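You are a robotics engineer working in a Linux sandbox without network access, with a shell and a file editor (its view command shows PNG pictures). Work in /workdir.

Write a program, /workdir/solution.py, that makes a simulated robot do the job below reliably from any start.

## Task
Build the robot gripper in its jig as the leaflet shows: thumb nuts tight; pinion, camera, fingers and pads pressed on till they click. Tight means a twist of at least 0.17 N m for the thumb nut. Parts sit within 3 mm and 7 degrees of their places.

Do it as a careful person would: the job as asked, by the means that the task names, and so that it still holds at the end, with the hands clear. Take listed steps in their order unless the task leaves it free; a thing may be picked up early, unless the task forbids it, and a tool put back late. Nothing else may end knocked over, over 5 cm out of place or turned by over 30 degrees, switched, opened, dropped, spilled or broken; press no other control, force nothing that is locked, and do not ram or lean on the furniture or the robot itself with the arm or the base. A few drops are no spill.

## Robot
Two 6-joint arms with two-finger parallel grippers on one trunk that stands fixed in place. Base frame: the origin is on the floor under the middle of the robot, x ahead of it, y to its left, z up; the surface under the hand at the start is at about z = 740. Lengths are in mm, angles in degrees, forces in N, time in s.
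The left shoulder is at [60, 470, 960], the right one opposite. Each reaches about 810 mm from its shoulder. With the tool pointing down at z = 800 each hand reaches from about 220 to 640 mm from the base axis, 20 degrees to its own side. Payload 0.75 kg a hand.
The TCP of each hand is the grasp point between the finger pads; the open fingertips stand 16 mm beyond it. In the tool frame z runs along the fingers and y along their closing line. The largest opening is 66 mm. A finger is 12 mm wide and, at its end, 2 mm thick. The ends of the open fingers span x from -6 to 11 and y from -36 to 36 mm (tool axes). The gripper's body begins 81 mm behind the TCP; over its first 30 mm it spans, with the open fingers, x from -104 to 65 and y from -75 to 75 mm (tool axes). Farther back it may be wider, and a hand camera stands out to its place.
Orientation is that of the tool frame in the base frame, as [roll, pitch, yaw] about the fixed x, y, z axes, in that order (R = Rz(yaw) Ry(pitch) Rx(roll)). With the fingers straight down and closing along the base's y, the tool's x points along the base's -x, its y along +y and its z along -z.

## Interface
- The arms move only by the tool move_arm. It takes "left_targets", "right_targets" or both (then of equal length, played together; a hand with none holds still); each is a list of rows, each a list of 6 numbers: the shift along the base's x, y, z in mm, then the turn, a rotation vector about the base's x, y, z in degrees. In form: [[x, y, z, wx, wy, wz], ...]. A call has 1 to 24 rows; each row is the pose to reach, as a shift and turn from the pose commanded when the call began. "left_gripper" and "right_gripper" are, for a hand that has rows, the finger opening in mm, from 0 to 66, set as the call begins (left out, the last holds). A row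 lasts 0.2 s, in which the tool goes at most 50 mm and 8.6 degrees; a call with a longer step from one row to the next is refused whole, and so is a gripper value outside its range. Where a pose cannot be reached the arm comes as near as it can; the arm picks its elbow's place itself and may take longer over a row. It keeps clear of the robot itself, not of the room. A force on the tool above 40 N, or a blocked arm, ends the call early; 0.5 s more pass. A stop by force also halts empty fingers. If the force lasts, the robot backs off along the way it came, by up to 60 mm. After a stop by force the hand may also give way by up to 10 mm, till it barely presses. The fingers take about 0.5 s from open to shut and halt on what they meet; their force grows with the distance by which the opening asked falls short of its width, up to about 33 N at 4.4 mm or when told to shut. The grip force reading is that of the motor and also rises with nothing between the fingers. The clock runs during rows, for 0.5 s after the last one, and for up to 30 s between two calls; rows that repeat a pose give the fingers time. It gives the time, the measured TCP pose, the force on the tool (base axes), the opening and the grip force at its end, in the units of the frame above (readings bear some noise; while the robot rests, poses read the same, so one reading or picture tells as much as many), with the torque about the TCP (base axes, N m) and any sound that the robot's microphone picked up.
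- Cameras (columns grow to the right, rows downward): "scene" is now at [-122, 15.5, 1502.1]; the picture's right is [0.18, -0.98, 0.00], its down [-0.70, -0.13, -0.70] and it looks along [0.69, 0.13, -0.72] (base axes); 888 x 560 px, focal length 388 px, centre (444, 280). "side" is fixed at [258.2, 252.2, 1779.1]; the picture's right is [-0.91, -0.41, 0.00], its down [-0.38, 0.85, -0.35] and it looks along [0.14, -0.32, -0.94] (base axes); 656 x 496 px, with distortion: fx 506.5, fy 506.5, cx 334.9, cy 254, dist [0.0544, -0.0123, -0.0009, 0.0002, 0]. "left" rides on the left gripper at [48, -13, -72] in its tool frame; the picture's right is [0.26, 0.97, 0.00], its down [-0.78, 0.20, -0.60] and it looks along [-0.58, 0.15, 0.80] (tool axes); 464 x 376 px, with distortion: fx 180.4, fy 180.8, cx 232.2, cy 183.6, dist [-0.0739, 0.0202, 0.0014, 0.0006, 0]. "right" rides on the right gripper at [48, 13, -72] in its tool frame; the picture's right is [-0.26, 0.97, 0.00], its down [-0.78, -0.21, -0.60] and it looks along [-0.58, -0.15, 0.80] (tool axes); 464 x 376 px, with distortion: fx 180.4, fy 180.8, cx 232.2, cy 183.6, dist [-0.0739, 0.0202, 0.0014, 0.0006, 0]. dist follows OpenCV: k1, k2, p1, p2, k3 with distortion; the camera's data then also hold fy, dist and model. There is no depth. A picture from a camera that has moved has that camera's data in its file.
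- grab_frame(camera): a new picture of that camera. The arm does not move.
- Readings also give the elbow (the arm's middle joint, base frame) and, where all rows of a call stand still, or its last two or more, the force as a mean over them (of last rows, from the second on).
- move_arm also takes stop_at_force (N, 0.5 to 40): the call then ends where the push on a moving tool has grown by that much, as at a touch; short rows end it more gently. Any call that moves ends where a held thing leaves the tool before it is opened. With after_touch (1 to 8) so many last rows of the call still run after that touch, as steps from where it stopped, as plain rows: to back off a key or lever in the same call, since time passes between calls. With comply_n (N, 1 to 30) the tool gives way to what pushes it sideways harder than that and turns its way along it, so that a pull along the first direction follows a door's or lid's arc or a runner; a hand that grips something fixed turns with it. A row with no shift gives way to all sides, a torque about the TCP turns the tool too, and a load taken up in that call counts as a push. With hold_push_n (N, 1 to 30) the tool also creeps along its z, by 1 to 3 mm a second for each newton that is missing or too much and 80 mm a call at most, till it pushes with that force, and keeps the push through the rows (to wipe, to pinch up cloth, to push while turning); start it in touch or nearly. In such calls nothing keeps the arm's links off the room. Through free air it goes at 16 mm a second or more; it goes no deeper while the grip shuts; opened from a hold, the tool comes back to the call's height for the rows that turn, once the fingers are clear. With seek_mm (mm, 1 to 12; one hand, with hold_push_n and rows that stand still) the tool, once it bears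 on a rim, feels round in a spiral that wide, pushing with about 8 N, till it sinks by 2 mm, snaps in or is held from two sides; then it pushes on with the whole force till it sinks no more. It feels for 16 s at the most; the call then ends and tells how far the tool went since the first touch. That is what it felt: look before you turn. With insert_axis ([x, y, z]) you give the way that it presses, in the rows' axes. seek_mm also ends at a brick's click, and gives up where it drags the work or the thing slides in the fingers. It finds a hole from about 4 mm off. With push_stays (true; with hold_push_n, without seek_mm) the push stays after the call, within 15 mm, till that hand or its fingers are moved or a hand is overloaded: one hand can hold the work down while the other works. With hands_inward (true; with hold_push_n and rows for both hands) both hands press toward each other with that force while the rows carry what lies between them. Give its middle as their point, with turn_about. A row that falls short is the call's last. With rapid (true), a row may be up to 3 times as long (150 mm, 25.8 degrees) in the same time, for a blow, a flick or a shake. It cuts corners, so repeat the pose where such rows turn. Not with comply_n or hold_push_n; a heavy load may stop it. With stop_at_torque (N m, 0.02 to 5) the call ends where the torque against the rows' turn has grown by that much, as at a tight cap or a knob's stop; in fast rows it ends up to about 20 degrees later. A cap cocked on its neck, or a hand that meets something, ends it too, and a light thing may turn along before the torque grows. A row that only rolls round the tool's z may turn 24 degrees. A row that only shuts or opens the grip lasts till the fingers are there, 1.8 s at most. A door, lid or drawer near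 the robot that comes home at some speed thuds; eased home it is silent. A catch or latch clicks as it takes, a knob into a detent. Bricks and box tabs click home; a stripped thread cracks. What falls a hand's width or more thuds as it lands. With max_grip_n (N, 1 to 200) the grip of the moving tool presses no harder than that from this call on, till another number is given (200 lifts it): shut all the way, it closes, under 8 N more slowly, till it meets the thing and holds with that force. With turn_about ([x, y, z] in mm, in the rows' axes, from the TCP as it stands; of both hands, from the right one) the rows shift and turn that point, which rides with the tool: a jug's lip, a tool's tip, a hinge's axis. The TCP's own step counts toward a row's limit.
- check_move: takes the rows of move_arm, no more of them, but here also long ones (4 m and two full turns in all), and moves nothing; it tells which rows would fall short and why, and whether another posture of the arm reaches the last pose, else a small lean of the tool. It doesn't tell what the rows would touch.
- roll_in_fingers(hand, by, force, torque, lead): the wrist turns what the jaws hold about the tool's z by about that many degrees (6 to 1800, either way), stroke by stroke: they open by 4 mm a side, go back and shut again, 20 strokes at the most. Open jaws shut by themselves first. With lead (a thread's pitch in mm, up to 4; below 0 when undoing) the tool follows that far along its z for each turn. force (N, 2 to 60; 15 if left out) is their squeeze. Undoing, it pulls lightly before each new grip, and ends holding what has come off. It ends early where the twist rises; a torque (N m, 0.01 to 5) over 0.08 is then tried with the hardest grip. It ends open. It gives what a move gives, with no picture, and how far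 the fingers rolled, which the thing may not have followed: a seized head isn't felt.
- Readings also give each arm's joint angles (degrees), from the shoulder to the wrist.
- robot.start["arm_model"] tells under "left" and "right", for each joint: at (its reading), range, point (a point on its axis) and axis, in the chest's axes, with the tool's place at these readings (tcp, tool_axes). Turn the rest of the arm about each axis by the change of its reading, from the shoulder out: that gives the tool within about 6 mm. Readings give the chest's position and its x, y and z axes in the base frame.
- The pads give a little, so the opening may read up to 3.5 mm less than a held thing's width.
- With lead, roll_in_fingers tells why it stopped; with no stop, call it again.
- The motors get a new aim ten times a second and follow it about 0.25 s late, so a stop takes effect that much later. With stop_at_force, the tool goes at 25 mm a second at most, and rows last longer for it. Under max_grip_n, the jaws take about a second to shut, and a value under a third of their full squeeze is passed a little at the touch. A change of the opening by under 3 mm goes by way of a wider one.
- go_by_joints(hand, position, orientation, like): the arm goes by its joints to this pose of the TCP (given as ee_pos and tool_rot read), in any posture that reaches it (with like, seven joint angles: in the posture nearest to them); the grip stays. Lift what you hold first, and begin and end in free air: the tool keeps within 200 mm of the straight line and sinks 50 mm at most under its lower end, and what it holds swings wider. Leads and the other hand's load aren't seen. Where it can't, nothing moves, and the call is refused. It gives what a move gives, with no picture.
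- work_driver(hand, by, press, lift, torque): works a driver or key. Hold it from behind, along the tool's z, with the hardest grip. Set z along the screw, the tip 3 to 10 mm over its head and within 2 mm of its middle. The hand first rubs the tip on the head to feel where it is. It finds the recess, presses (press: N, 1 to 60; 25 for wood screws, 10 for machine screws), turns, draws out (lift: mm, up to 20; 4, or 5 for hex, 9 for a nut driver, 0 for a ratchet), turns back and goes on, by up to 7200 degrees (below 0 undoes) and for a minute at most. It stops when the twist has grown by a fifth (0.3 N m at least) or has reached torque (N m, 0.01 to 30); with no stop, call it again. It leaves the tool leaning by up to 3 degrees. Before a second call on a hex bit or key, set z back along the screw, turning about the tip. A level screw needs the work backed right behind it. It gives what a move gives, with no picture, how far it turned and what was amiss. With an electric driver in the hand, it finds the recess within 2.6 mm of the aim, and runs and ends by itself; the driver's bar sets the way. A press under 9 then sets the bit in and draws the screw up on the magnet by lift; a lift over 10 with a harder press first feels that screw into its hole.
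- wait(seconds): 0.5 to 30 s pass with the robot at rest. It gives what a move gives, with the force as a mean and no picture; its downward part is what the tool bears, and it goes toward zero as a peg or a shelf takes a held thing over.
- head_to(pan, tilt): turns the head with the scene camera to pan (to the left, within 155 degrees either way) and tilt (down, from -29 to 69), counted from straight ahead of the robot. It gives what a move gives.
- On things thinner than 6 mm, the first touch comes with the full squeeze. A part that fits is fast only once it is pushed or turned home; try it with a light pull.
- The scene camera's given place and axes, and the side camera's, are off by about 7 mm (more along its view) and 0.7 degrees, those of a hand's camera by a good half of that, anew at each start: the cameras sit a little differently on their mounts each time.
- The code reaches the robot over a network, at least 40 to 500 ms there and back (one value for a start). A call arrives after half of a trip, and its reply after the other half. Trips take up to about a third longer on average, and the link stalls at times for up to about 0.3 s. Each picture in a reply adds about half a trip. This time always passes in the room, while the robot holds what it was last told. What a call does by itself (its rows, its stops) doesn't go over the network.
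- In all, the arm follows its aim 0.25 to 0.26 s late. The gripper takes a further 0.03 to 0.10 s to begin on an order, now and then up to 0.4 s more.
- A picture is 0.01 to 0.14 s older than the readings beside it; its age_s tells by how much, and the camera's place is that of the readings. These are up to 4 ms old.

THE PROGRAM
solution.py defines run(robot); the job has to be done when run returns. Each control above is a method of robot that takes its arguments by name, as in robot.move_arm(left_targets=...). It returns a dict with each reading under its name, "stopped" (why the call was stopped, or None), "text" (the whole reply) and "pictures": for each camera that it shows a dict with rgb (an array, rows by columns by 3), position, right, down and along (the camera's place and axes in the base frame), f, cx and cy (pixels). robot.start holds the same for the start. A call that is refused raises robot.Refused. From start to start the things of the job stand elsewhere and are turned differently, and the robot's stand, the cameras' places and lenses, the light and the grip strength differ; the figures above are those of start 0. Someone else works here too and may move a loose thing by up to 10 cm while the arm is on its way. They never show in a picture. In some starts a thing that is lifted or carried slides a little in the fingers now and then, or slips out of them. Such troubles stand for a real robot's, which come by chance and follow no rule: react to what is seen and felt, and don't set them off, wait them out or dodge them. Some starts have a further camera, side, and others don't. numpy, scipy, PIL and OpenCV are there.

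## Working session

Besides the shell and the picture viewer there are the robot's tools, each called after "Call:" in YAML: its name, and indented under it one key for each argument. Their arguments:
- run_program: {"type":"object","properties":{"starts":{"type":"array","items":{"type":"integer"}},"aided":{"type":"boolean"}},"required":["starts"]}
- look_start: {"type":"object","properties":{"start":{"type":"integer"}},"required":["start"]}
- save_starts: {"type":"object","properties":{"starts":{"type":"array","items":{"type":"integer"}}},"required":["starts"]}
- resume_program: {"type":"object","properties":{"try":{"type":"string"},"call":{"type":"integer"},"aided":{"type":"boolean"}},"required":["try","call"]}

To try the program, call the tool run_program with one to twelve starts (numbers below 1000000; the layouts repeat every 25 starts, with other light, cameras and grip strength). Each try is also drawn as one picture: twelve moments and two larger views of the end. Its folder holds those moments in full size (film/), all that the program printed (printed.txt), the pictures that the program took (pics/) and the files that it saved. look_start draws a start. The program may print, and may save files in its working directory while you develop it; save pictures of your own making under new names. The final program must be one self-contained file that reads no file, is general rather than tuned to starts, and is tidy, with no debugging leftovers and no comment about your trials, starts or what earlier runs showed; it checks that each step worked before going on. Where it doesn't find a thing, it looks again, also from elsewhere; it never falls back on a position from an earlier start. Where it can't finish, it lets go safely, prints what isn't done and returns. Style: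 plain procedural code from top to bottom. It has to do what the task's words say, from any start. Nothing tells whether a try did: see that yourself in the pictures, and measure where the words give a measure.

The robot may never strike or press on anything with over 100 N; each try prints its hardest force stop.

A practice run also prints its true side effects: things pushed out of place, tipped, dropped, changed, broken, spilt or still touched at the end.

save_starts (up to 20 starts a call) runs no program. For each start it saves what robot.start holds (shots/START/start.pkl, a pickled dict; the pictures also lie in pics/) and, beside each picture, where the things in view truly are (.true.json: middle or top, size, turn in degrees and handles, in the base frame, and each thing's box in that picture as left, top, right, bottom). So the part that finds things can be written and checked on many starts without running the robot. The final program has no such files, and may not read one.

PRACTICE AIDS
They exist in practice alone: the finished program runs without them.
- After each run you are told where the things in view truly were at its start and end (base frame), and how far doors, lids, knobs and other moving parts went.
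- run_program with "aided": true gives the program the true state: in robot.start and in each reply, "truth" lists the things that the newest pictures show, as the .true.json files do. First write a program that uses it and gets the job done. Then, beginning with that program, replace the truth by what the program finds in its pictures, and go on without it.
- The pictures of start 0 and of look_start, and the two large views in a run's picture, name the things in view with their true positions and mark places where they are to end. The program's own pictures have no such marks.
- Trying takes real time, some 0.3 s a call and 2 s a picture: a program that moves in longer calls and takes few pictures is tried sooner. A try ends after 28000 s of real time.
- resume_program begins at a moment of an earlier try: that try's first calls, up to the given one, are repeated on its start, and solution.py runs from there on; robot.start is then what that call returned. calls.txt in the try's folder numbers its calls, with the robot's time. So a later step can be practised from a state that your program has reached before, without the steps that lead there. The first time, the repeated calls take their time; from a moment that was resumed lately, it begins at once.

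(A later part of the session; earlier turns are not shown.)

```bash
cd /workdir && ls -la dev dev/src && wc -l dev/src/* && cat dev/src/a_geom.py dev/src/b_shapes.py
```

```text
dev:
total 3864
drwxr-xr-x 4 agent agent    4096 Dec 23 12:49 .
drwxr-xr-x 7 agent agent    4096 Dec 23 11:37 ..
drwxr-xr-x 2 agent agent    4096 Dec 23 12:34 __pycache__
-rw-r--r-- 1 agent agent    1888 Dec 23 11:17 base0.py
-rw-r--r-- 1 agent agent    2826 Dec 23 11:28 base1.py
-rw-r--r-- 1 agent agent     606 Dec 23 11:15 cam.py
-rw-r--r-- 1 agent agent    1129 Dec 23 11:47 fit_arm.py
-rw-r--r-- 1 agent agent    2494 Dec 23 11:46 fit_finger.py
-rw-r--r-- 1 agent agent    1882 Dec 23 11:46 fit_jig.py
-rw-r--r-- 1 agent agent    2287 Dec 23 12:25 fitm.py
-rw-r--r-- 1 agent agent    1771 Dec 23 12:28 fitp.py
-rw-r--r-- 1 agent agent    1884 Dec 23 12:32 harness.py
-rw-r--r-- 1 agent agent  622089 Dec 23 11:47 jigposes.pkl
-rw-r--r-- 1 agent agent    1108 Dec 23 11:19 kin0.py
-rw-r--r-- 1 agent agent   58817 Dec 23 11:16 layouts.pkl
-rw-r--r-- 1 agent agent 3156260 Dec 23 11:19 leaflet.png
-rw-r--r-- 1 agent agent    4860 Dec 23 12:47 lib.py
-rw-r--r-- 1 agent agent     353 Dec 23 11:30 mont.py
-rw-r--r-- 1 agent agent    8433 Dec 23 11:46 mounts.pkl
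drwxr-xr-x 2 agent agent    4096 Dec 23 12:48 src
-rw-r--r-- 1 agent agent    1812 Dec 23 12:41 survey_exp.py
-rw-r--r-- 1 agent agent    1739 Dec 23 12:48 t_find.py
-rw-r--r-- 1 agent agent    3600 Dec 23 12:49 world0.pkl
-rw-r--r-- 1 agent agent    3600 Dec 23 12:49 world13.pkl
-rw-r--r-- 1 agent agent    3600 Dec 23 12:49 world18.pkl
-rw-r--r-- 1 agent agent    3600 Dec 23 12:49 world2.pkl
-rw-r--r-- 1 agent agent    3600 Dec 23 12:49 world5.pkl
-rw-r--r-- 1 agent agent    3600 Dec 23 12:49 world9.pkl

dev/src:
total 76
drwxr-xr-x 2 agent agent 4096 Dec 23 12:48 .
drwxr-xr-x 4 agent agent 4096 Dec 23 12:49 ..
-rw-r--r-- 1 agent agent 8103 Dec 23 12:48 a_geom.py
-rw-r--r-- 1 agent agent 6645 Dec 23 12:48 b_shapes.py
-rw-r--r-- 1 agent agent 8774 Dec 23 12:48 c_vision.py
-rw-r--r-- 1 agent agent 7243 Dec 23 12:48 d_world.py
-rw-r--r-- 1 agent agent 8877 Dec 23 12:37 e_arms.py
-rw-r--r-- 1 agent agent 3729 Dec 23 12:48 f_look.py
-rw-r--r-- 1 agent agent 8558 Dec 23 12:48 g_find.py
-rw-r--r-- 1 agent agent 1956 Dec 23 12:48 j_main.py
  207 dev/src/a_geom.py
  138 dev/src/b_shapes.py
  173 dev/src/c_vision.py
  182 dev/src/d_world.py
  195 dev/src/e_arms.py
   74 dev/src/f_look.py
  167 dev/src/g_find.py
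   38 dev/src/j_main.py
 1174 total
"""Builds the robot gripper in its jig, step by step as the leaflet shows."""
import functools
import itertools
from types import SimpleNamespace

import cv2
import numpy as np
from scipy.linalg import block_diag
from scipy.spatial import ConvexHull
from scipy.spatial.transform import Rotation


class Record(SimpleNamespace):
    """Named fields; two records are equal only if they are the same one."""
    __eq__, __ne__, __hash__ = object.__eq__, object.__ne__, object.__hash__


class Trouble(Exception):
    """A step did not work."""


# ---------------------------------------------------------------- poses

UP = np.array([0.0, 0.0, 1.0])
DEG = np.pi / 180


def unit(v):
    return v / (np.linalg.norm(v, axis=-1, keepdims=True) + 1e-12)


def dot(a, b):
    return np.einsum("...i,...i->...", a, b)


def turn(x, y, z):
    """Rotation matrix of a rotation vector in degrees."""
    return cv2.Rodrigues(np.array([x, y, z], float) * DEG)[0]


def turn_vector(R):
    return Rotation.from_matrix(R).as_rotvec(degrees=True)


def frame(position=(0, 0, 0), R=np.eye(3)):
    T = np.eye(4)
    T[:3, :3], T[:3, 3] = R, position
    return T


def standing(x, y, z, yaw=0.0):
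    return frame((x, y, z), turn(0, 0, yaw))


def inverse(T):
    return frame(-T[:3, :3].T @ T[:3, 3], T[:3, :3].T)


def apply(T, points):
    return np.asarray(points, float) @ T[:3, :3].T + T[:3, 3]


def raised(T, height):
    return frame(T[:3, 3] + height * UP, T[:3, :3])


def nudged(T, step):
    """T after a shift and a turn about its own origin, both in base axes."""
    return frame(T[:3, 3] + step[:3], turn(*step[3:]) @ T[:3, :3])


def offset(A, B):
    """The step that takes pose A to pose B."""
    return np.r_[B[:3, 3] - A[:3, 3], turn_vector(B[:3, :3] @ A[:3, :3].T)]


def yaw_of(T):
    return np.arctan2(T[1, 0] - T[0, 1], T[0, 0] + T[1, 1]) / DEG


def tilt_of(T):
    return np.arccos(np.clip(T[2, 2], -1, 1)) / DEG


def wrap(angle, period=360.0):
    return (angle + period / 2) % period - period / 2


# ---------------------------------------------------------------- shapes made of convex solids

def rect(x0, x1, y0, y1, z):
    return np.array([[x0, y0, z], [x1, y0, z], [x1, y1, z], [x0, y1, z]], float)


def ring(radius, z, x=0.0, y=0.0, sides=16):
    a = (np.arange(sides) + 0.5) * 2 * np.pi / sides
    radius = radius * 2 / (1 + np.cos(np.pi / sides))
    return np.c_[x + radius * np.cos(a), y + radius * np.sin(a), np.full(sides, float(z))]


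def box(stuff, x0, x1, y0, y1, z0, z1, fillet=0.0):
    return stuff, np.vstack([rect(x0, x1, y0, y1, z0), rect(x0, x1, y0, y1, z1)]), fillet


def lathe(stuff, profile, x=0.0, y=0.0):
    sides = 20 if max(r for r, _ in profile) > 5 else 12
    return stuff, np.vstack([ring(r, z, x, y, sides) for r, z in profile]), 0.0


def faces_and_edges(points):
    hull = ConvexHull(points)
    planes, face = [], []
    for equation in hull.equations:
        same = [k for k, plane in enumerate(planes) if plane[:3] @ equation[:3] > 0.99999]
        face.append(same[0] if same else len(planes))
        if not same:
            planes.append(equation)
    edges = [(*sorted(set(hull.simplices[i]) & set(hull.simplices[j])), planes[face[i]][:3], planes[face[j]][:3])
             for i, around in enumerate(hull.neighbors) for j in around if face[i] < face[j]]
    return np.array(planes), edges


def gaps(shape, points):
    """Distance of points from each solid of a shape, below zero inside."""
    return np.maximum.reduceat(points @ shape.planes[:, :3].T + shape.planes[:, 3], shape.first, axis=1)


def make_shape(solids, rims=(), spacing=2.0):
    """Planes and edge samples of convex solids; rims are outlines of holes in faces that look up."""
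    planes, edges, corners = [], [], []
    for number, (_, points, fillet) in enumerate(solids):
        own_planes, own_edges = faces_and_edges(points)
        planes.append(own_planes)
        edges += [(len(corners) + a, len(corners) + b, n, m, fillet, number) for a, b, n, m in own_edges]
        corners += list(points)
    for rim in rims:
        edges += [(len(corners) + k, len(corners) + (k + 1) % len(rim), UP, UP, 0.0, -1) for k in range(len(rim))]
        corners += list(rim)
    corners, samples = np.array(corners), []
    for edge in edges:
        length = np.linalg.norm(corners[edge[0]] - corners[edge[1]])
        count = max(1, round(length / (spacing if length > 45 else min(spacing, 2.5))))
        samples += [(*edge, (k + 0.5) / count, length / count) for k in range(count)]
    a, b, n, m, fillet, owner, share, length = map(np.array, zip(*samples))
    middle = (corners.min(0) + corners.max(0)) / 2
    shape = Record(solids=solids, planes=np.vstack(planes), first=np.cumsum([0] + [len(p) for p in planes[:-1]]),
                   corners=corners, middle=middle, radius=np.linalg.norm(corners - middle, axis=1).max())
    at = corners[a] + share[:, None] * (corners[b] - corners[a])
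    along = unit(corners[b] - corners[a])

    # An edge along which two solids of one stuff lie flush does not show.
    a_round = (np.arange(8) + 0.5) * np.pi / 4
    probes = at[:, None] + 0.15 * (np.cos(a_round)[:, None] * n[:, None]
                                   + np.sin(a_round)[:, None] * np.cross(along, n)[:, None])
    inside = (gaps(shape, probes.reshape(-1, 3)) < 0).reshape(len(at), 8, -1)
    stuffs = np.array([solid[0] for solid in solids])
    alike = (inside & (stuffs[owner][:, None] == stuffs)[:, None]).any(2).sum(1)
    shared = inside.any(1).sum(1) > 1
    keep = (owner < 0) | ~((shared & (alike == 4)) | inside.any(2).all(1))
    smooth = (owner >= 0) & (dot(n, m) > 0.85)
    fields = dict(at=at, along=along, n=n, m=m, fillet=fillet * ~shared, smooth=smooth, length=length,
                  owner=owner, a=a, b=b, share=share)
    shape.edges = Record(**{key: value[keep] for key, value in fields.items()})

    # Probes are the points by which a shape is painted and tested for room.
    spread = (owner >= 0) & (np.linalg.norm(corners[b] - corners[a], axis=1) > 6) & (np.arange(len(at)) % 2 == 0)
    shape.probes = np.vstack([solid[1] for solid in solids] + [at[spread]])
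    owners = np.r_[np.repeat(np.arange(len(solids)), [len(solid[1]) for solid in solids]), owner[spread]]
    shape.members = [np.flatnonzero(owners == number) for number in range(len(solids))]
    return shape


def least_gap(shape, points, cap):
    points = points[(abs(points - shape.middle) < shape.corners.max(0) - shape.middle + cap).all(1)]
    return min(gaps(shape, points).min(), cap) if len(points) else cap


def clearance(shape, T, bodies, cap):
    """The least gap between a shape at a pose and some bodies, but no more than cap."""
    gap, middle = cap, apply(T, shape.middle)
    for body in bodies:
        if np.linalg.norm(apply(body.T, body.shape.middle) - middle) < shape.radius + body.shape.radius + cap:
            between = inverse(body.T) @ T
            gap = min(gap, least_gap(body.shape, apply(between, shape.probes), cap),
                      least_gap(shape, apply(inverse(between), body.shape.probes), cap))
    return gap


def cast(shape, T, eye, targets, grow=0.0):
    """Where rays from eye through targets enter a shape, as a share of the way there, and which solid."""
    origin = (eye - T[:3, 3]) @ T[:3, :3]
    rays = (targets - eye) @ T[:3, :3]
    share, which = np.full(len(rays), np.inf), np.zeros(len(rays), int)
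    towards = shape.middle - origin
    near = towards @ towards - np.maximum(unit(rays) @ towards, 0) ** 2 < (shape.radius + abs(grow)) ** 2
    if near.any():
        normals = shape.planes[:, :3]
        height = (normals @ origin + shape.planes[:, 3] - grow).astype(np.float32)[:, None]
        slope = (normals @ rays[near].T + 1e-9).astype(np.float32)
        t = -height / slope
        enter = np.maximum.reduceat(np.where(slope < 0, t, -np.inf), shape.first)
        leave = np.minimum.reduceat(np.where(slope > 0, t, np.inf), shape.first)
        enter[(enter > leave) | (enter < 0)] = np.inf
        share[near], which[near] = enter.min(0), enter.argmin(0)
    return share, which


# ---------------------------------------------------------------- the robot's hand, the jig and the parts

def finger_solids(opening):
    blade = [(x, y, 15.8) for x in (8.25, -1.6) for y in (0.1, 2.0)]
    blade += [(-27.5, 7.3, -57), (20.6, 6.1, -45), (-27.5, 28.5, -57), (20.6, 28.5, -45)]
    knuckle = [(17.5 + 9.9 * np.sin(a), y, -50 + 9.9 * np.cos(a)) for a in np.arange(-10, 170, 15) * DEG for y in (6.3, 26.6)]
    root = [(x, y, z) for x in (-18.7, 20.7) for y in (7.7, 24.5) for z in (-57, -85)]
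    return [("robot", (np.array(points) + [0, opening / 2, 0]) * [1, side, 1], 0.0)
            for side in (-1, 1) for points in (blade, knuckle, root)]


def palm_solids(side):
    block = apply(frame((-81, 0, -104), turn(0, 25, 0)), box("", -21, 21, -22, 22, -24, 0)[1])
    camera = apply(frame((55, 15 * side, -82), turn(0, 0, 15 * side) @ turn(0, -37, 0)), box("", -9, 9, -9, 9, -9, 9)[1])
    return [box("robot", -23, 24, -70, 70, -100, -81), box("robot", -62, 45, -30, 30, -135, -100),
            box("robot", -26, 26, -32, 32, -225, -135), ("robot", block, 0.0), ("robot", camera, 0.0)]


def jig_model():
    solids = [box("wood", -115, 115, -55.2, 55.2, 0, 7)]
    solids += [box("wood", 85.6 * s, 97.5 * s, -20, 20, 7, 22.8) for s in (-1, 1)]
    solids += [box("wood", 48.2 * s, 76 * s, 29.5 * t, 41.5 * t, 7, 22.8) for s in (-1, 1) for t in (-1, 1)]
    return solids, []


def housing_model():
    solids = [box("grey", -84.8, 84.8, -28.9, 28.9, 0, 36)]
    solids += [lathe("steel", [(2.9, 36), (2.9, 79), (2.3, 79.6)], x) for x in (-72, 72)]
    return solids, [rect(26.35, 41.65, -19.5, 19.5, 36), rect(-30.65, 10.65, -10.45, 10.45, 36),
                    rect(-59.55, -40.45, -16.5, 16.5, 36)]


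def frustum(stuff, x, y, levels, shift=0.0):
    """A block of half widths x and y, drawn in by some millimetres at each of its levels."""
    return stuff, np.vstack([rect(shift - x + d, shift + x - d, d - y, y - d, z) for d, z in levels]), 0.0


def pack_model(stuff, x, y):
    return [frustum(stuff, x, y, [(1.1, 0), (0, 1.1), (0, 39.4)])], []


def servo_model():
    return [frustum("black", 19.85, 9.85, [(0.8, 0), (0, 0.8), (0, 8.8)]), box("red", -19.85, 19.85, -9.85, 9.85, 8.8, 28.6),
            box("black", -19.85, 19.85, -9.85, 9.85, 28.6, 39), lathe("black", [(5.6, 39), (5.6, 44.4)], 10),
            lathe("brass", [(2.85, 44.4), (2.85, 53.9), (2.05, 54.9)], 10)], []


def deck_model():
    solids = [box("white", -84.9, 84.9, -28.9, 28.9, 0, 11.5)]
    solids += [lathe("steel", [(2.4, 11.5), (2.4, 21.5), (1.9, 22)], 0, y) for y in (-23.45, 23.45)]
    for s, t in itertools.product((-1, 1), (-1, 1)):
        solids += [box("white", 14.2 * s, 51.8 * s, 17.8 * t, 20.15 * t, 11.5, 16.25),
                   box("white", 13.2 * s, 19.8 * s, 6.05 * t, 8.35 * t, 11.5, 16.25)]
    return solids, [ring(6.4, 11.5), ring(3.7, 11.5, -72), ring(3.7, 11.5, 72)]


def cover_model():
    solids = [box("steel", -84.8, 84.8, -28.75, 28.75, 0, 7), lathe("steel", [(2.95, 7), (2.95, 14.3), (2.4, 14.9)])]
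    return solids, [ring(3.8, 7, x) for x in (-72, 72)] + [rect(24.4 * s, 51.6 * s, -5.9, 5.9, 7) for s in (-1, 1)]


def tube_model(stuff, radius, height, bore):
    return [lathe(stuff, [(radius, 0.1), (radius, height)])], [ring(bore, height, sides=12)]


def rack_model(stuff):
    return [box(stuff, -62.85, -7.05, 9.3, 16.9, 0, 11.9), box(stuff, -7.05, 6.95, -6.9, 16.9, 0, 11.9),
            box(stuff, -5, 5, -5, 5, 11.9, 32.3)], []


def camera_model():
    return [lathe("black", [(11.8, 0.2), (11.8, 13.8)]), lathe("black", [(7.25, 13.8), (7.25, 19)])], []


def nut_model():
    return [lathe("brass", [(7.45, 0), (7.45, 11.8)]), lathe("brass", [(11.7, 11.8), (11.7, 21.8)])], [ring(2.85, 21.8, sides=12)]


def finger_model(stuff):
    slope = np.vstack([rect(-10.8, 10.7, -10.5, 10.5, 16), rect(-10.8, 2.7, -10.5, 10.5, 39.9)])
    return [box(stuff, -10.8, 10.8, -10.75, 10.75, 0, 16, 1.0), (stuff, slope, 1.0),
            box(stuff, -8.65, -0.7, -7.95, 7.95, 39.9, 59.2)], []


def pad_model(stuff):
    a = (np.arange(12) + 0.5) * np.pi / 6
    x, y = 4.8 * np.sign(np.cos(a)) + 3.28 * np.cos(a), 8.8 * np.sign(np.sin(a)) + 3.28 * np.sin(a)
    return [(stuff, np.vstack([np.c_[x, y, np.full(12, z)] for z in (0.2, 25.9)]), 1.0)], []


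MODELS = {"jig": jig_model(), "housing": housing_model(), "deck": deck_model(), "cover": cover_model(),
          "battery": pack_model("yellow", 9, 15.95), "controller": pack_model("green", 7, 18.9), "servo": servo_model(),
          "pinion": tube_model("brass", 9.3, 10.9, 2.95), "roller": tube_model("steel", 6.1, 11, 2.6),
          "spacer": tube_model("black", 7.75, 12.7, 3.2), "palm camera": camera_model(), "thumb nut": nut_model(),
          "blue rack": rack_model("blue"), "orange rack": rack_model("orange"),
          "blue finger": finger_model("blue"), "orange finger": finger_model("orange"),
          "blue pad": pad_model("blue"), "orange pad": pad_model("orange"),
          "left palm": (palm_solids(-1), []), "right palm": (palm_solids(1), [])}


# The turn about its upright axis after which a part is the same again; 0 for round parts.
SYMMETRY = {"pinion": 0, "roller": 0, "spacer": 0, "palm camera": 0, "thumb nut": 0, "battery": 180, "controller": 180,
            "deck": 180, "cover": 180, "blue pad": 180, "orange pad": 180}


@functools.cache
def shape_of(kind):
    return make_shape(*MODELS[kind])


@functools.cache
def fingers_shape(opening):
    return make_shape(finger_solids(opening))


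@functools.cache
def rests_of(kind):
    """The poses in which a part can rest with its middle over the origin, upright first."""
    shape = shape_of(kind)
    hulls = [ConvexHull(solid[1]) for solid in shape.solids]
    centre = np.average([hull.points.mean(0) for hull in hulls], 0, [hull.volume for hull in hulls])
    planes = faces_and_edges(shape.corners)[0]
    feet = centre - (planes @ np.r_[centre, 1])[:, None] * planes[:, :3]
    downs = planes[(np.c_[feet, np.ones(len(feet))] @ planes.T).max(1) < 1e-3, :3]
    if SYMMETRY.get(kind) == 0:
        downs = [-UP, np.array([1.0, 0, 0])] + [UP] * (len(shape.solids) > 1)
    elif kind in SYMMETRY:
        downs = downs[downs @ [1, 0.1, 0] > -0.01]
    rests = []
    for down in sorted(downs, key=lambda d: d[2]):
        R = Rotation.align_vectors([-UP], [down])[0].as_matrix()
        heights = shape.corners @ R[2]
        foot = shape.corners[heights < heights.min() + 0.3]
        if SYMMETRY.get(kind) == 0 or np.linalg.svd(foot - foot.mean(0))[1][1] > 4:
            rests.append(frame((*-(R @ shape.middle)[:2], -heights.min()), R))
    return rests
```

```bash
cd /workdir && cat dev/src/c_vision.py dev/src/d_world.py
```

```text
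# ---------------------------------------------------------------- pictures

def make_view(picture):
    """A picture with its lens, its camera's pose and its brightness and hue channels."""
    axes = np.array([picture["right"], picture["down"], picture["along"]], float).T
    rgb = np.ascontiguousarray(picture["rgb"])
    return Record(rgb=rgb, soft=cv2.GaussianBlur(rgb.astype(np.float32), (0, 0), 0.6), distances=None, colours=None,
                  T=frame(picture["position"], Rotation.from_matrix(axes).as_matrix()),
                  f=np.array([picture["f"], picture.get("fy", picture["f"])], float),
                  c=np.array([picture["cx"], picture["cy"]], float) - PIXEL_SHIFT,
                  dist=np.array(picture.get("dist", np.zeros(5)), float))


PIXEL_SHIFT = 0.5


def project(view, points):
    """Pixels and depths of points."""
    local = (points - view.T[:3, 3]) @ view.T[:3, :3]
    depth = np.maximum(local[..., 2], 1.0)
    x, y = np.clip(local[..., 0] / depth, -3, 3), np.clip(local[..., 1] / depth, -3, 3)
    k1, k2, p1, p2, _ = view.dist
    r = np.minimum(x * x + y * y, 4.0)
    gain = 1 + r * (k1 + r * k2)
    bent = np.stack([x * gain + 2 * p1 * x * y + p2 * (r + 2 * x * x),
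                     y * gain + p1 * (r + 2 * y * y) + 2 * p2 * x * y], -1)
    return bent * view.f + view.c, depth


def sight_lines(view, pixels):
    bent = (np.asarray(pixels, float).reshape(-1, 1, 2) - view.c) / view.f
    flat = cv2.undistortPoints(bent, np.eye(3), view.dist).reshape(-1, 2)
    return np.c_[flat, np.ones(len(flat))] @ view.T[:3, :3].T


def on_level(view, pixels, z):
    lines, eye = sight_lines(view, pixels), view.T[:3, 3]
    return eye + lines * ((z - eye[2]) / np.minimum(lines[:, 2:], -1e-3))


def in_picture(view, pixels, border=3):
    rows, columns = view.rgb.shape[:2]
    return (pixels >= border).all(-1) & (pixels[..., 0] < columns - 1 - border) & (pixels[..., 1] < rows - 1 - border)


def sample(image, pixels):
    pixels = pixels.astype(np.float32)
    return cv2.remap(image, pixels[..., 0], pixels[..., 1], cv2.INTER_LINEAR, borderMode=cv2.BORDER_REPLICATE)


def unhidden(view, points, bodies, own=None):
    eye = view.T[:3, 3]
    limit = 1 - 0.6 / np.linalg.norm(points - eye, axis=1)
    free = np.ones(len(points), bool)
    for body in bodies:
        if free.any():
            free[free] = cast(body.shape, body.T, eye, points[free], -0.08 if body is own else body.halo)[0] > limit[free]
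    return free


def pixel_slopes(view, points, pixels):
    """How the pixels of points move per millimetre along each base axis."""
    return (project(view, points[:, None] + 0.01 * np.eye(3))[0] - pixels[:, None]) / 0.01


def outline(view, body, bodies, shown=None):
    """The edge samples of a body that a view shows, or those that it is known to show."""
    edges, T = body.shape.edges, body.T
    sight = unit(apply(inverse(T), view.T[:3, 3]) - edges.at)
    face_n, face_m = dot(edges.n, sight), dot(edges.m, sight)
    contour = (face_n > 0) != (face_m > 0)
    index = np.flatnonzero(contour | (~edges.smooth & (np.minimum(face_n, face_m) > 0.1)))
    if shown is not None:
        index, bodies = shown, []
    n, m, along = edges.n[index], edges.m[index], edges.along[index]
    side = unit(np.cross(along, sight[index]))
    side *= np.where(dot(side, n + m) < 0, -1, 1)[:, None]
    bulge = np.where(contour[index, None], side, unit(n + m)) - (n + m) / (1 + dot(n, m))[:, None]
    points = apply(T, edges.at[index] + edges.fillet[index, None] * bulge)
    pixels, depth = project(view, points)
    keep = in_picture(view, pixels) & (depth > 15)
    keep[keep] = unhidden(view, apply(T, edges.at[index[keep]]), bodies, body)
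    if body.kind == "hand":
        keep &= np.isinf(cast(body.shape, T, view.T[:3, 3], apply(T, edges.at[index] + 0.2 * side))[0])
    index, points, pixels = index[keep], points[keep], pixels[keep]
    slopes = pixel_slopes(view, points, pixels)
    tangent = np.einsum("ni,nij->nj", along[keep] @ T[:3, :3].T, slopes)
    normal = unit(tangent)[:, ::-1] * [1, -1]
    normal *= np.where(dot(normal, np.einsum("ni,nij->nj", side[keep] @ T[:3, :3].T, slopes)) < 0, -1, 1)[:, None]
    return Record(index=index, points=points, pixels=pixels, normal=normal, slopes=slopes,
                  length=np.linalg.norm(tangent, axis=1) * edges.length[index], contour=contour[index])


def find_edges(view, line, reach):
    """For each sample: how far along its normal the picture has an edge, and how clear that is."""
    steps = np.arange(-reach - 1.5, reach + 1.6, 0.5)
    tangent = line.normal[:, ::-1] * [1, -1] * np.clip(line.length / 3, 0.7, 2.0)[:, None]
    across = line.pixels[:, None] + steps[:, None] * line.normal[:, None]
    colours = sum(sample(view.soft, across + k * tangent[:, None]) for k in (-1, 0, 1)) / 3
    slope = np.linalg.norm(colours[:, 2:] - colours[:, :-2], axis=2)
    slope = (slope[:, 2:] + 2 * slope[:, 1:-1] + slope[:, :-2]) / 4
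    before, here, after = slope[:, :-2], slope[:, 1:-1], slope[:, 2:]
    noise = 3.0 + 0.025 * colours.mean((1, 2))[:, None]
    clear = here ** 2 / (here ** 2 + noise ** 2)
    merit = ((here >= before) & (here > after)) * clear * here ** 0.4 * np.exp(-0.8 * (steps[3:-3] / reach) ** 2)
    best = np.arange(len(merit)), merit.argmax(1)
    bend = np.minimum(before[best] - 2 * here[best] + after[best], -1e-6)
    found = steps[3:-3][best[1]] + np.clip(0.25 * (before[best] - after[best]) / bend, -0.25, 0.25)
    return found, (merit[best] > 0) * clear[best] ** 2


def lever(points, pivot, slopes):
    """Pixel motion per step (mm, degrees) of a pose that carries the points."""
    return np.concatenate([slopes, np.cross((points - pivot)[:, :, None], slopes, axis=1) * DEG], axis=1)


def edge_distances(view):
    """For eight edge directions, each pixel's distance from the nearest edge that runs so."""
    if view.distances is None:
        image = 16 * np.sqrt(cv2.GaussianBlur(view.soft, (0, 0), 0.8) + 6)
        dx, dy = cv2.Sobel(image, -1, 1, 0), cv2.Sobel(image, -1, 0, 1)
        xx, yy, xy = dot(dx, dx), dot(dy, dy), dot(dx, dy)
        angle, strength = np.arctan2(2 * xy, xx - yy) / 2, 8 * np.hypot(xx - yy, 2 * xy) ** 0.5
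        floor = max(2.6 * np.median(strength[::3, ::3]), 150)
        edge = cv2.Canny((strength * np.cos(angle)).astype(np.int16), (strength * np.sin(angle)).astype(np.int16),
                         floor, 1.8 * floor, L2gradient=True) > 0
        view.distances = np.array([
            cv2.distanceTransform((~(edge & (abs(wrap(angle / DEG - 22.5 * k, 180)) < 24))).astype(np.uint8), cv2.DIST_L2, 3)
            for k in range(8)]).clip(0, 100)
    return view.distances


def match(view, line, poses, blur):
    """How well an outline meets the picture's edges after each of many rigid motions, from 0 to 1."""
    points = line.points @ poses[:, :3, :3].transpose(0, 2, 1) + poses[:, None, :3, 3]
    pixels = project(view, points)[0]
    shown = in_picture(view, pixels, 1)
    column, row = np.rint(pixels * shown[..., None]).astype(int).transpose(2, 0, 1)
    direction = np.rint(np.arctan2(line.normal[:, 1], line.normal[:, 0]) * 8 / np.pi).astype(int) % 8
    near = 1 / (1 + (edge_distances(view)[direction, row, column] / blur) ** 2)
    return np.where(shown, near, 0.3).mean(1)


def motions(steps, pivot):
    """Rigid motions that shift by steps[:, :3] and turn by steps[:, 3:] about a pivot."""
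    poses = np.tile(np.eye(4), (len(steps), 1, 1))
    poses[:, :3, :3] = Rotation.from_rotvec(steps[:, 3:] * DEG).as_matrix()
    poses[:, :3, 3] = pivot + steps[:, :3] - poses[:, :3, :3] @ pivot
    return poses


def search(view, body, line, spread):
    """The rigid motion of a body, within a spread, that best lays its outline on the picture."""
    picked = np.searchsorted(np.cumsum(line.length), (np.arange(80) + 0.5) / 80 * line.length.sum())
    line = Record(**{key: value[picked] for key, value in vars(line).items()})
    J = np.einsum("nij,nj->ni", lever(line.points, PIVOT, line.slopes), line.normal) @ spread
    effect, axes = np.linalg.eigh(J.T @ J / len(J))
    blur = max(np.sqrt(effect.sum()) / 3, 1.5)
    guesses = RANDOM.normal(size=(int(np.clip(400 * blur, 400, 2500)), 6))
    while True:
        fit = match(view, line, motions(guesses @ spread.T, PIVOT), min(blur, 6.0))
        order = np.argsort(0.004 * dot(guesses, guesses) - fit)[:max(len(guesses) // 12, 20)]
        if blur < 1.3:
            return motions(guesses[order[:1]] @ spread.T, PIVOT)[0]
        blur *= 0.72
        jitter = RANDOM.normal(size=(len(order), 9, 6)) / np.sqrt(4 + 2.5 * abs(effect) / blur ** 2) @ axes.T
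        jitter[:, 0] = 0
        guesses = (guesses[order, None] + jitter).reshape(-1, 6)


RANDOM = np.random.default_rng(0)


# ---------------------------------------------------------------- the arms' geometry

SHOULDERS = {"left": np.array([60.0, 470.0, 960.0]), "right": np.array([60.0, -470.0, 960.0])}
JOINT_SIGNS = {"left": np.array([-1, 1, 1, -1, 1, -1]), "right": np.ones(6)}
LINKS = np.array([305.85, 300.0, 199.74])
ELBOW_BEND = 11.227
JOINT_LOW = np.array([-170, -95, 27, -170, 7, -171])
JOINT_HIGH = np.array([170, 66, 172, 170, 120, 171])


def about(axis, degrees):
    """Rotation matrices about the x, y or z axis (0, 1, 2) for one angle or many."""
    angle = np.asarray(degrees, float) * DEG
    i, j = (axis + 1) % 3, (axis + 2) % 3
    R = np.zeros(angle.shape + (3, 3))
    R[..., axis, axis] = 1
    R[..., i, i] = R[..., j, j] = np.cos(angle)
    R[..., j, i], R[..., i, j] = np.sin(angle), -np.sin(angle)
    return R


def chain(hand, q, links=LINKS):
    """The tool's pose, the places of shoulder, elbow, wrist and TCP, and the six joint axes."""
    waist = about(2, q[0])
    forearm = waist @ about(1, q[1] + q[2])
    rolled = forearm @ about(2, q[3])
    tool = rolled @ about(1, q[4]) @ about(2, q[5])
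    ways = np.array([waist @ about(1, q[1] + ELBOW_BEND)[:, 2], forearm[:, 2], tool[:, 2]])
    places = np.cumsum(np.vstack([SHOULDERS[hand], ways * links[:, None]]), axis=0)
    return frame(places[3], tool), places, np.array([UP, waist[:, 1], waist[:, 1], ways[1], rolled[:, 1], ways[2]])


def solve_joints(hand, T, links=LINKS):
    """Joint angles for one tool pose or many; out of reach, the elbow comes out nearly straight."""
    wrist = T[..., :3, 3] - T[..., :3, 2] * links[2] - SHOULDERS[hand]
    bend = np.arccos(np.clip((dot(wrist, wrist) - links[0] ** 2 - links[1] ** 2) / (2 * links[0] * links[1]), -1, 0.995))
    waist = np.arctan2(wrist[..., 1], wrist[..., 0]) / DEG
    upper = (np.arctan2(np.hypot(wrist[..., 0], wrist[..., 1]), wrist[..., 2])
             - np.arctan2(links[1] * np.sin(bend), links[0] + links[1] * np.cos(bend))) / DEG
    M = np.swapaxes(about(2, waist) @ about(1, upper + bend / DEG), -1, -2) @ T[..., :3, :3]
    return np.stack([waist, upper - ELBOW_BEND, bend / DEG + ELBOW_BEND, np.arctan2(M[..., 1, 2], M[..., 0, 2]) / DEG,
                     np.arccos(np.clip(M[..., 2, 2], -1, 1)) / DEG, np.arctan2(M[..., 2, 1], -M[..., 2, 0]) / DEG], -1)


def jacobian(hand, q, point):
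    """The step (mm, degrees) of a point on the tool per degree of each joint."""
    _, places, axes = chain(hand, q)
    return np.c_[np.cross(axes, point - places[[0, 0, 1, 2, 2, 2]]) * DEG, axes].T


def weight_torques(hand, q):
    """Roughly the torque of the arm's own weight about each joint, in N m."""
    _, places, axes = chain(hand, q)
    lumps = places[:3] + np.diff(places, axis=0) * np.array([[0.7], [0.55], [0.45]])
    return np.array([np.array([8.0, 7.3, 7.0])[link:] @ np.cross(UP, lumps[link:] - places[link]) @ axis / 1000
                     for link, axis in zip((0, 0, 1, 2, 2, 2), axes)])


# ---------------------------------------------------------------- what is known of the world
#
# Every body hangs on a parent: the table, the housing, a tool. One Kalman filter holds how
# unsure each of these poses is, together with each arm's errors: six joint offsets, six
# flexes under its own weight and three link lengths.

TABLE = 740.0
PIVOT = np.array([500.0, 0.0, 780.0])
ARM_ERRORS = [1.2, 1.2, 1.2, 3, 3, 3.5, 0, 0.05, 0.08, 0.3, 0.3, 0, 1, 1, 0.7]
DRIFT = np.array([0.7, 0.7, 0.7, 0.2, 0.2, 0.2])
world = Record()


def new_slot(sigma):
    start = len(world.cov)
    world.cov = block_diag(world.cov, np.diag(np.square(sigma)))
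    return slice(start, len(world.cov))


def own_twists(T):
    """Turns a step in a pose's own axes into a shift and a turn about PIVOT."""
    twists = np.zeros((6, 6))
    x, y, z = (T[:3, 3] - PIVOT) * DEG
    twists[:3, :3] = twists[3:, 3:] = T[:3, :3]
    twists[:3, 3:] = np.array([[0, -z, y], [z, 0, -x], [-y, x, 0]]) @ T[:3, :3]
    return twists


def add_body(kind, parent, local, sigma):
    body = Record(kind=kind, parent=parent, local=local, slot=new_slot(sigma), halo=-0.08,
                  shape=shape_of(kind) if kind in MODELS else None, known=True, built=False)
    world.bodies.append(body)
    refresh()
    return body


def true_joints(arm, q, torques):
    return q + arm.errors[:6] + arm.errors[6:12] * torques


def refresh():
    """Works out each body's pose T, and J, how that pose moves with the filter's state."""
    for body in world.bodies:
        body.T = None
    for arm in world.arms:
        T, arm.places, axes = chain(arm.hand, true_joints(arm, arm.q, arm.torques), LINKS + arm.errors[12:])
        twists = np.c_[np.cross(arm.places[[0, 0, 1, 2, 2, 2]] - PIVOT, axes) * DEG, axes].T
        stretches = np.c_[unit(np.diff(arm.places, axis=0)), np.zeros((3, 3))].T
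        arm.T, arm.J = T, np.zeros((6, len(world.cov)))
        arm.J[:, arm.slot] = np.c_[twists, twists * arm.torques, stretches]
    for body in world.bodies:
        work_out(body)


def work_out(body):
    if body.T is not None:
        return
    if body.parent is None:
        body.T, body.J = body.local, np.zeros((6, len(world.cov)))
    else:
        work_out(body.parent)
        body.T, body.J = body.parent.T @ body.local, body.parent.J.copy()
    body.J[:, body.slot] += own_twists(body.T)


def remember():
    return [body.local for body in world.bodies], [arm.errors for arm in world.arms]


def correct(memory, step):
    """Sets the state to a remembered one plus a step."""
    for body, local in zip(world.bodies, memory[0]):
        own = step[body.slot]
        body.local = local @ frame(own[:3], turn(*own[3:])) if own.any() else local
    for arm, errors in zip(world.arms, memory[1]):
        arm.errors = errors + step[arm.slot]
    refresh()


def measure(H, surprise, sigma):
    """Takes in that H times the state is off by so much."""
    gain = np.linalg.solve(H @ world.cov @ H.T + np.diag(np.square(sigma)), H @ world.cov).T
    world.cov = world.cov - gain @ (H @ world.cov)
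    world.cov = (world.cov + world.cov.T) / 2
    correct(remember(), gain @ surprise)


def loosen(body, sigma):
    world.cov[body.slot, body.slot] += np.diag(np.square(sigma))


def fade(body, kept):
    world.cov[body.slot] *= kept
    world.cov[:, body.slot] *= kept


def suppose(body, parent, T, sigma):
    """Forgets what was known of a body's pose and starts from a guess."""
    body.parent, body.local = parent, T if parent is None else inverse(parent.T) @ T
    fade(body, 0.0)
    loosen(body, sigma)
    refresh()


def hang(body, parent, sigma):
    """Lets a body ride on another parent from now on."""
    change = np.eye(len(world.cov))
    change[body.slot] = np.linalg.solve(own_twists(body.T), body.J - parent.J)
    world.cov = change @ world.cov @ change.T
    body.parent, body.local = parent, inverse(parent.T) @ body.T
    loosen(body, sigma)
    refresh()


def doubt(body, other):
    """Standard deviations of one body's pose against another's, in its own axes."""
    H = np.linalg.solve(own_twists(body.T), body.J - other.J)
    return np.sqrt(np.maximum(dot(H @ world.cov, H), 0))


def solid_bodies():
    return [body for body in world.bodies if body.shape is not None and body.known]
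```

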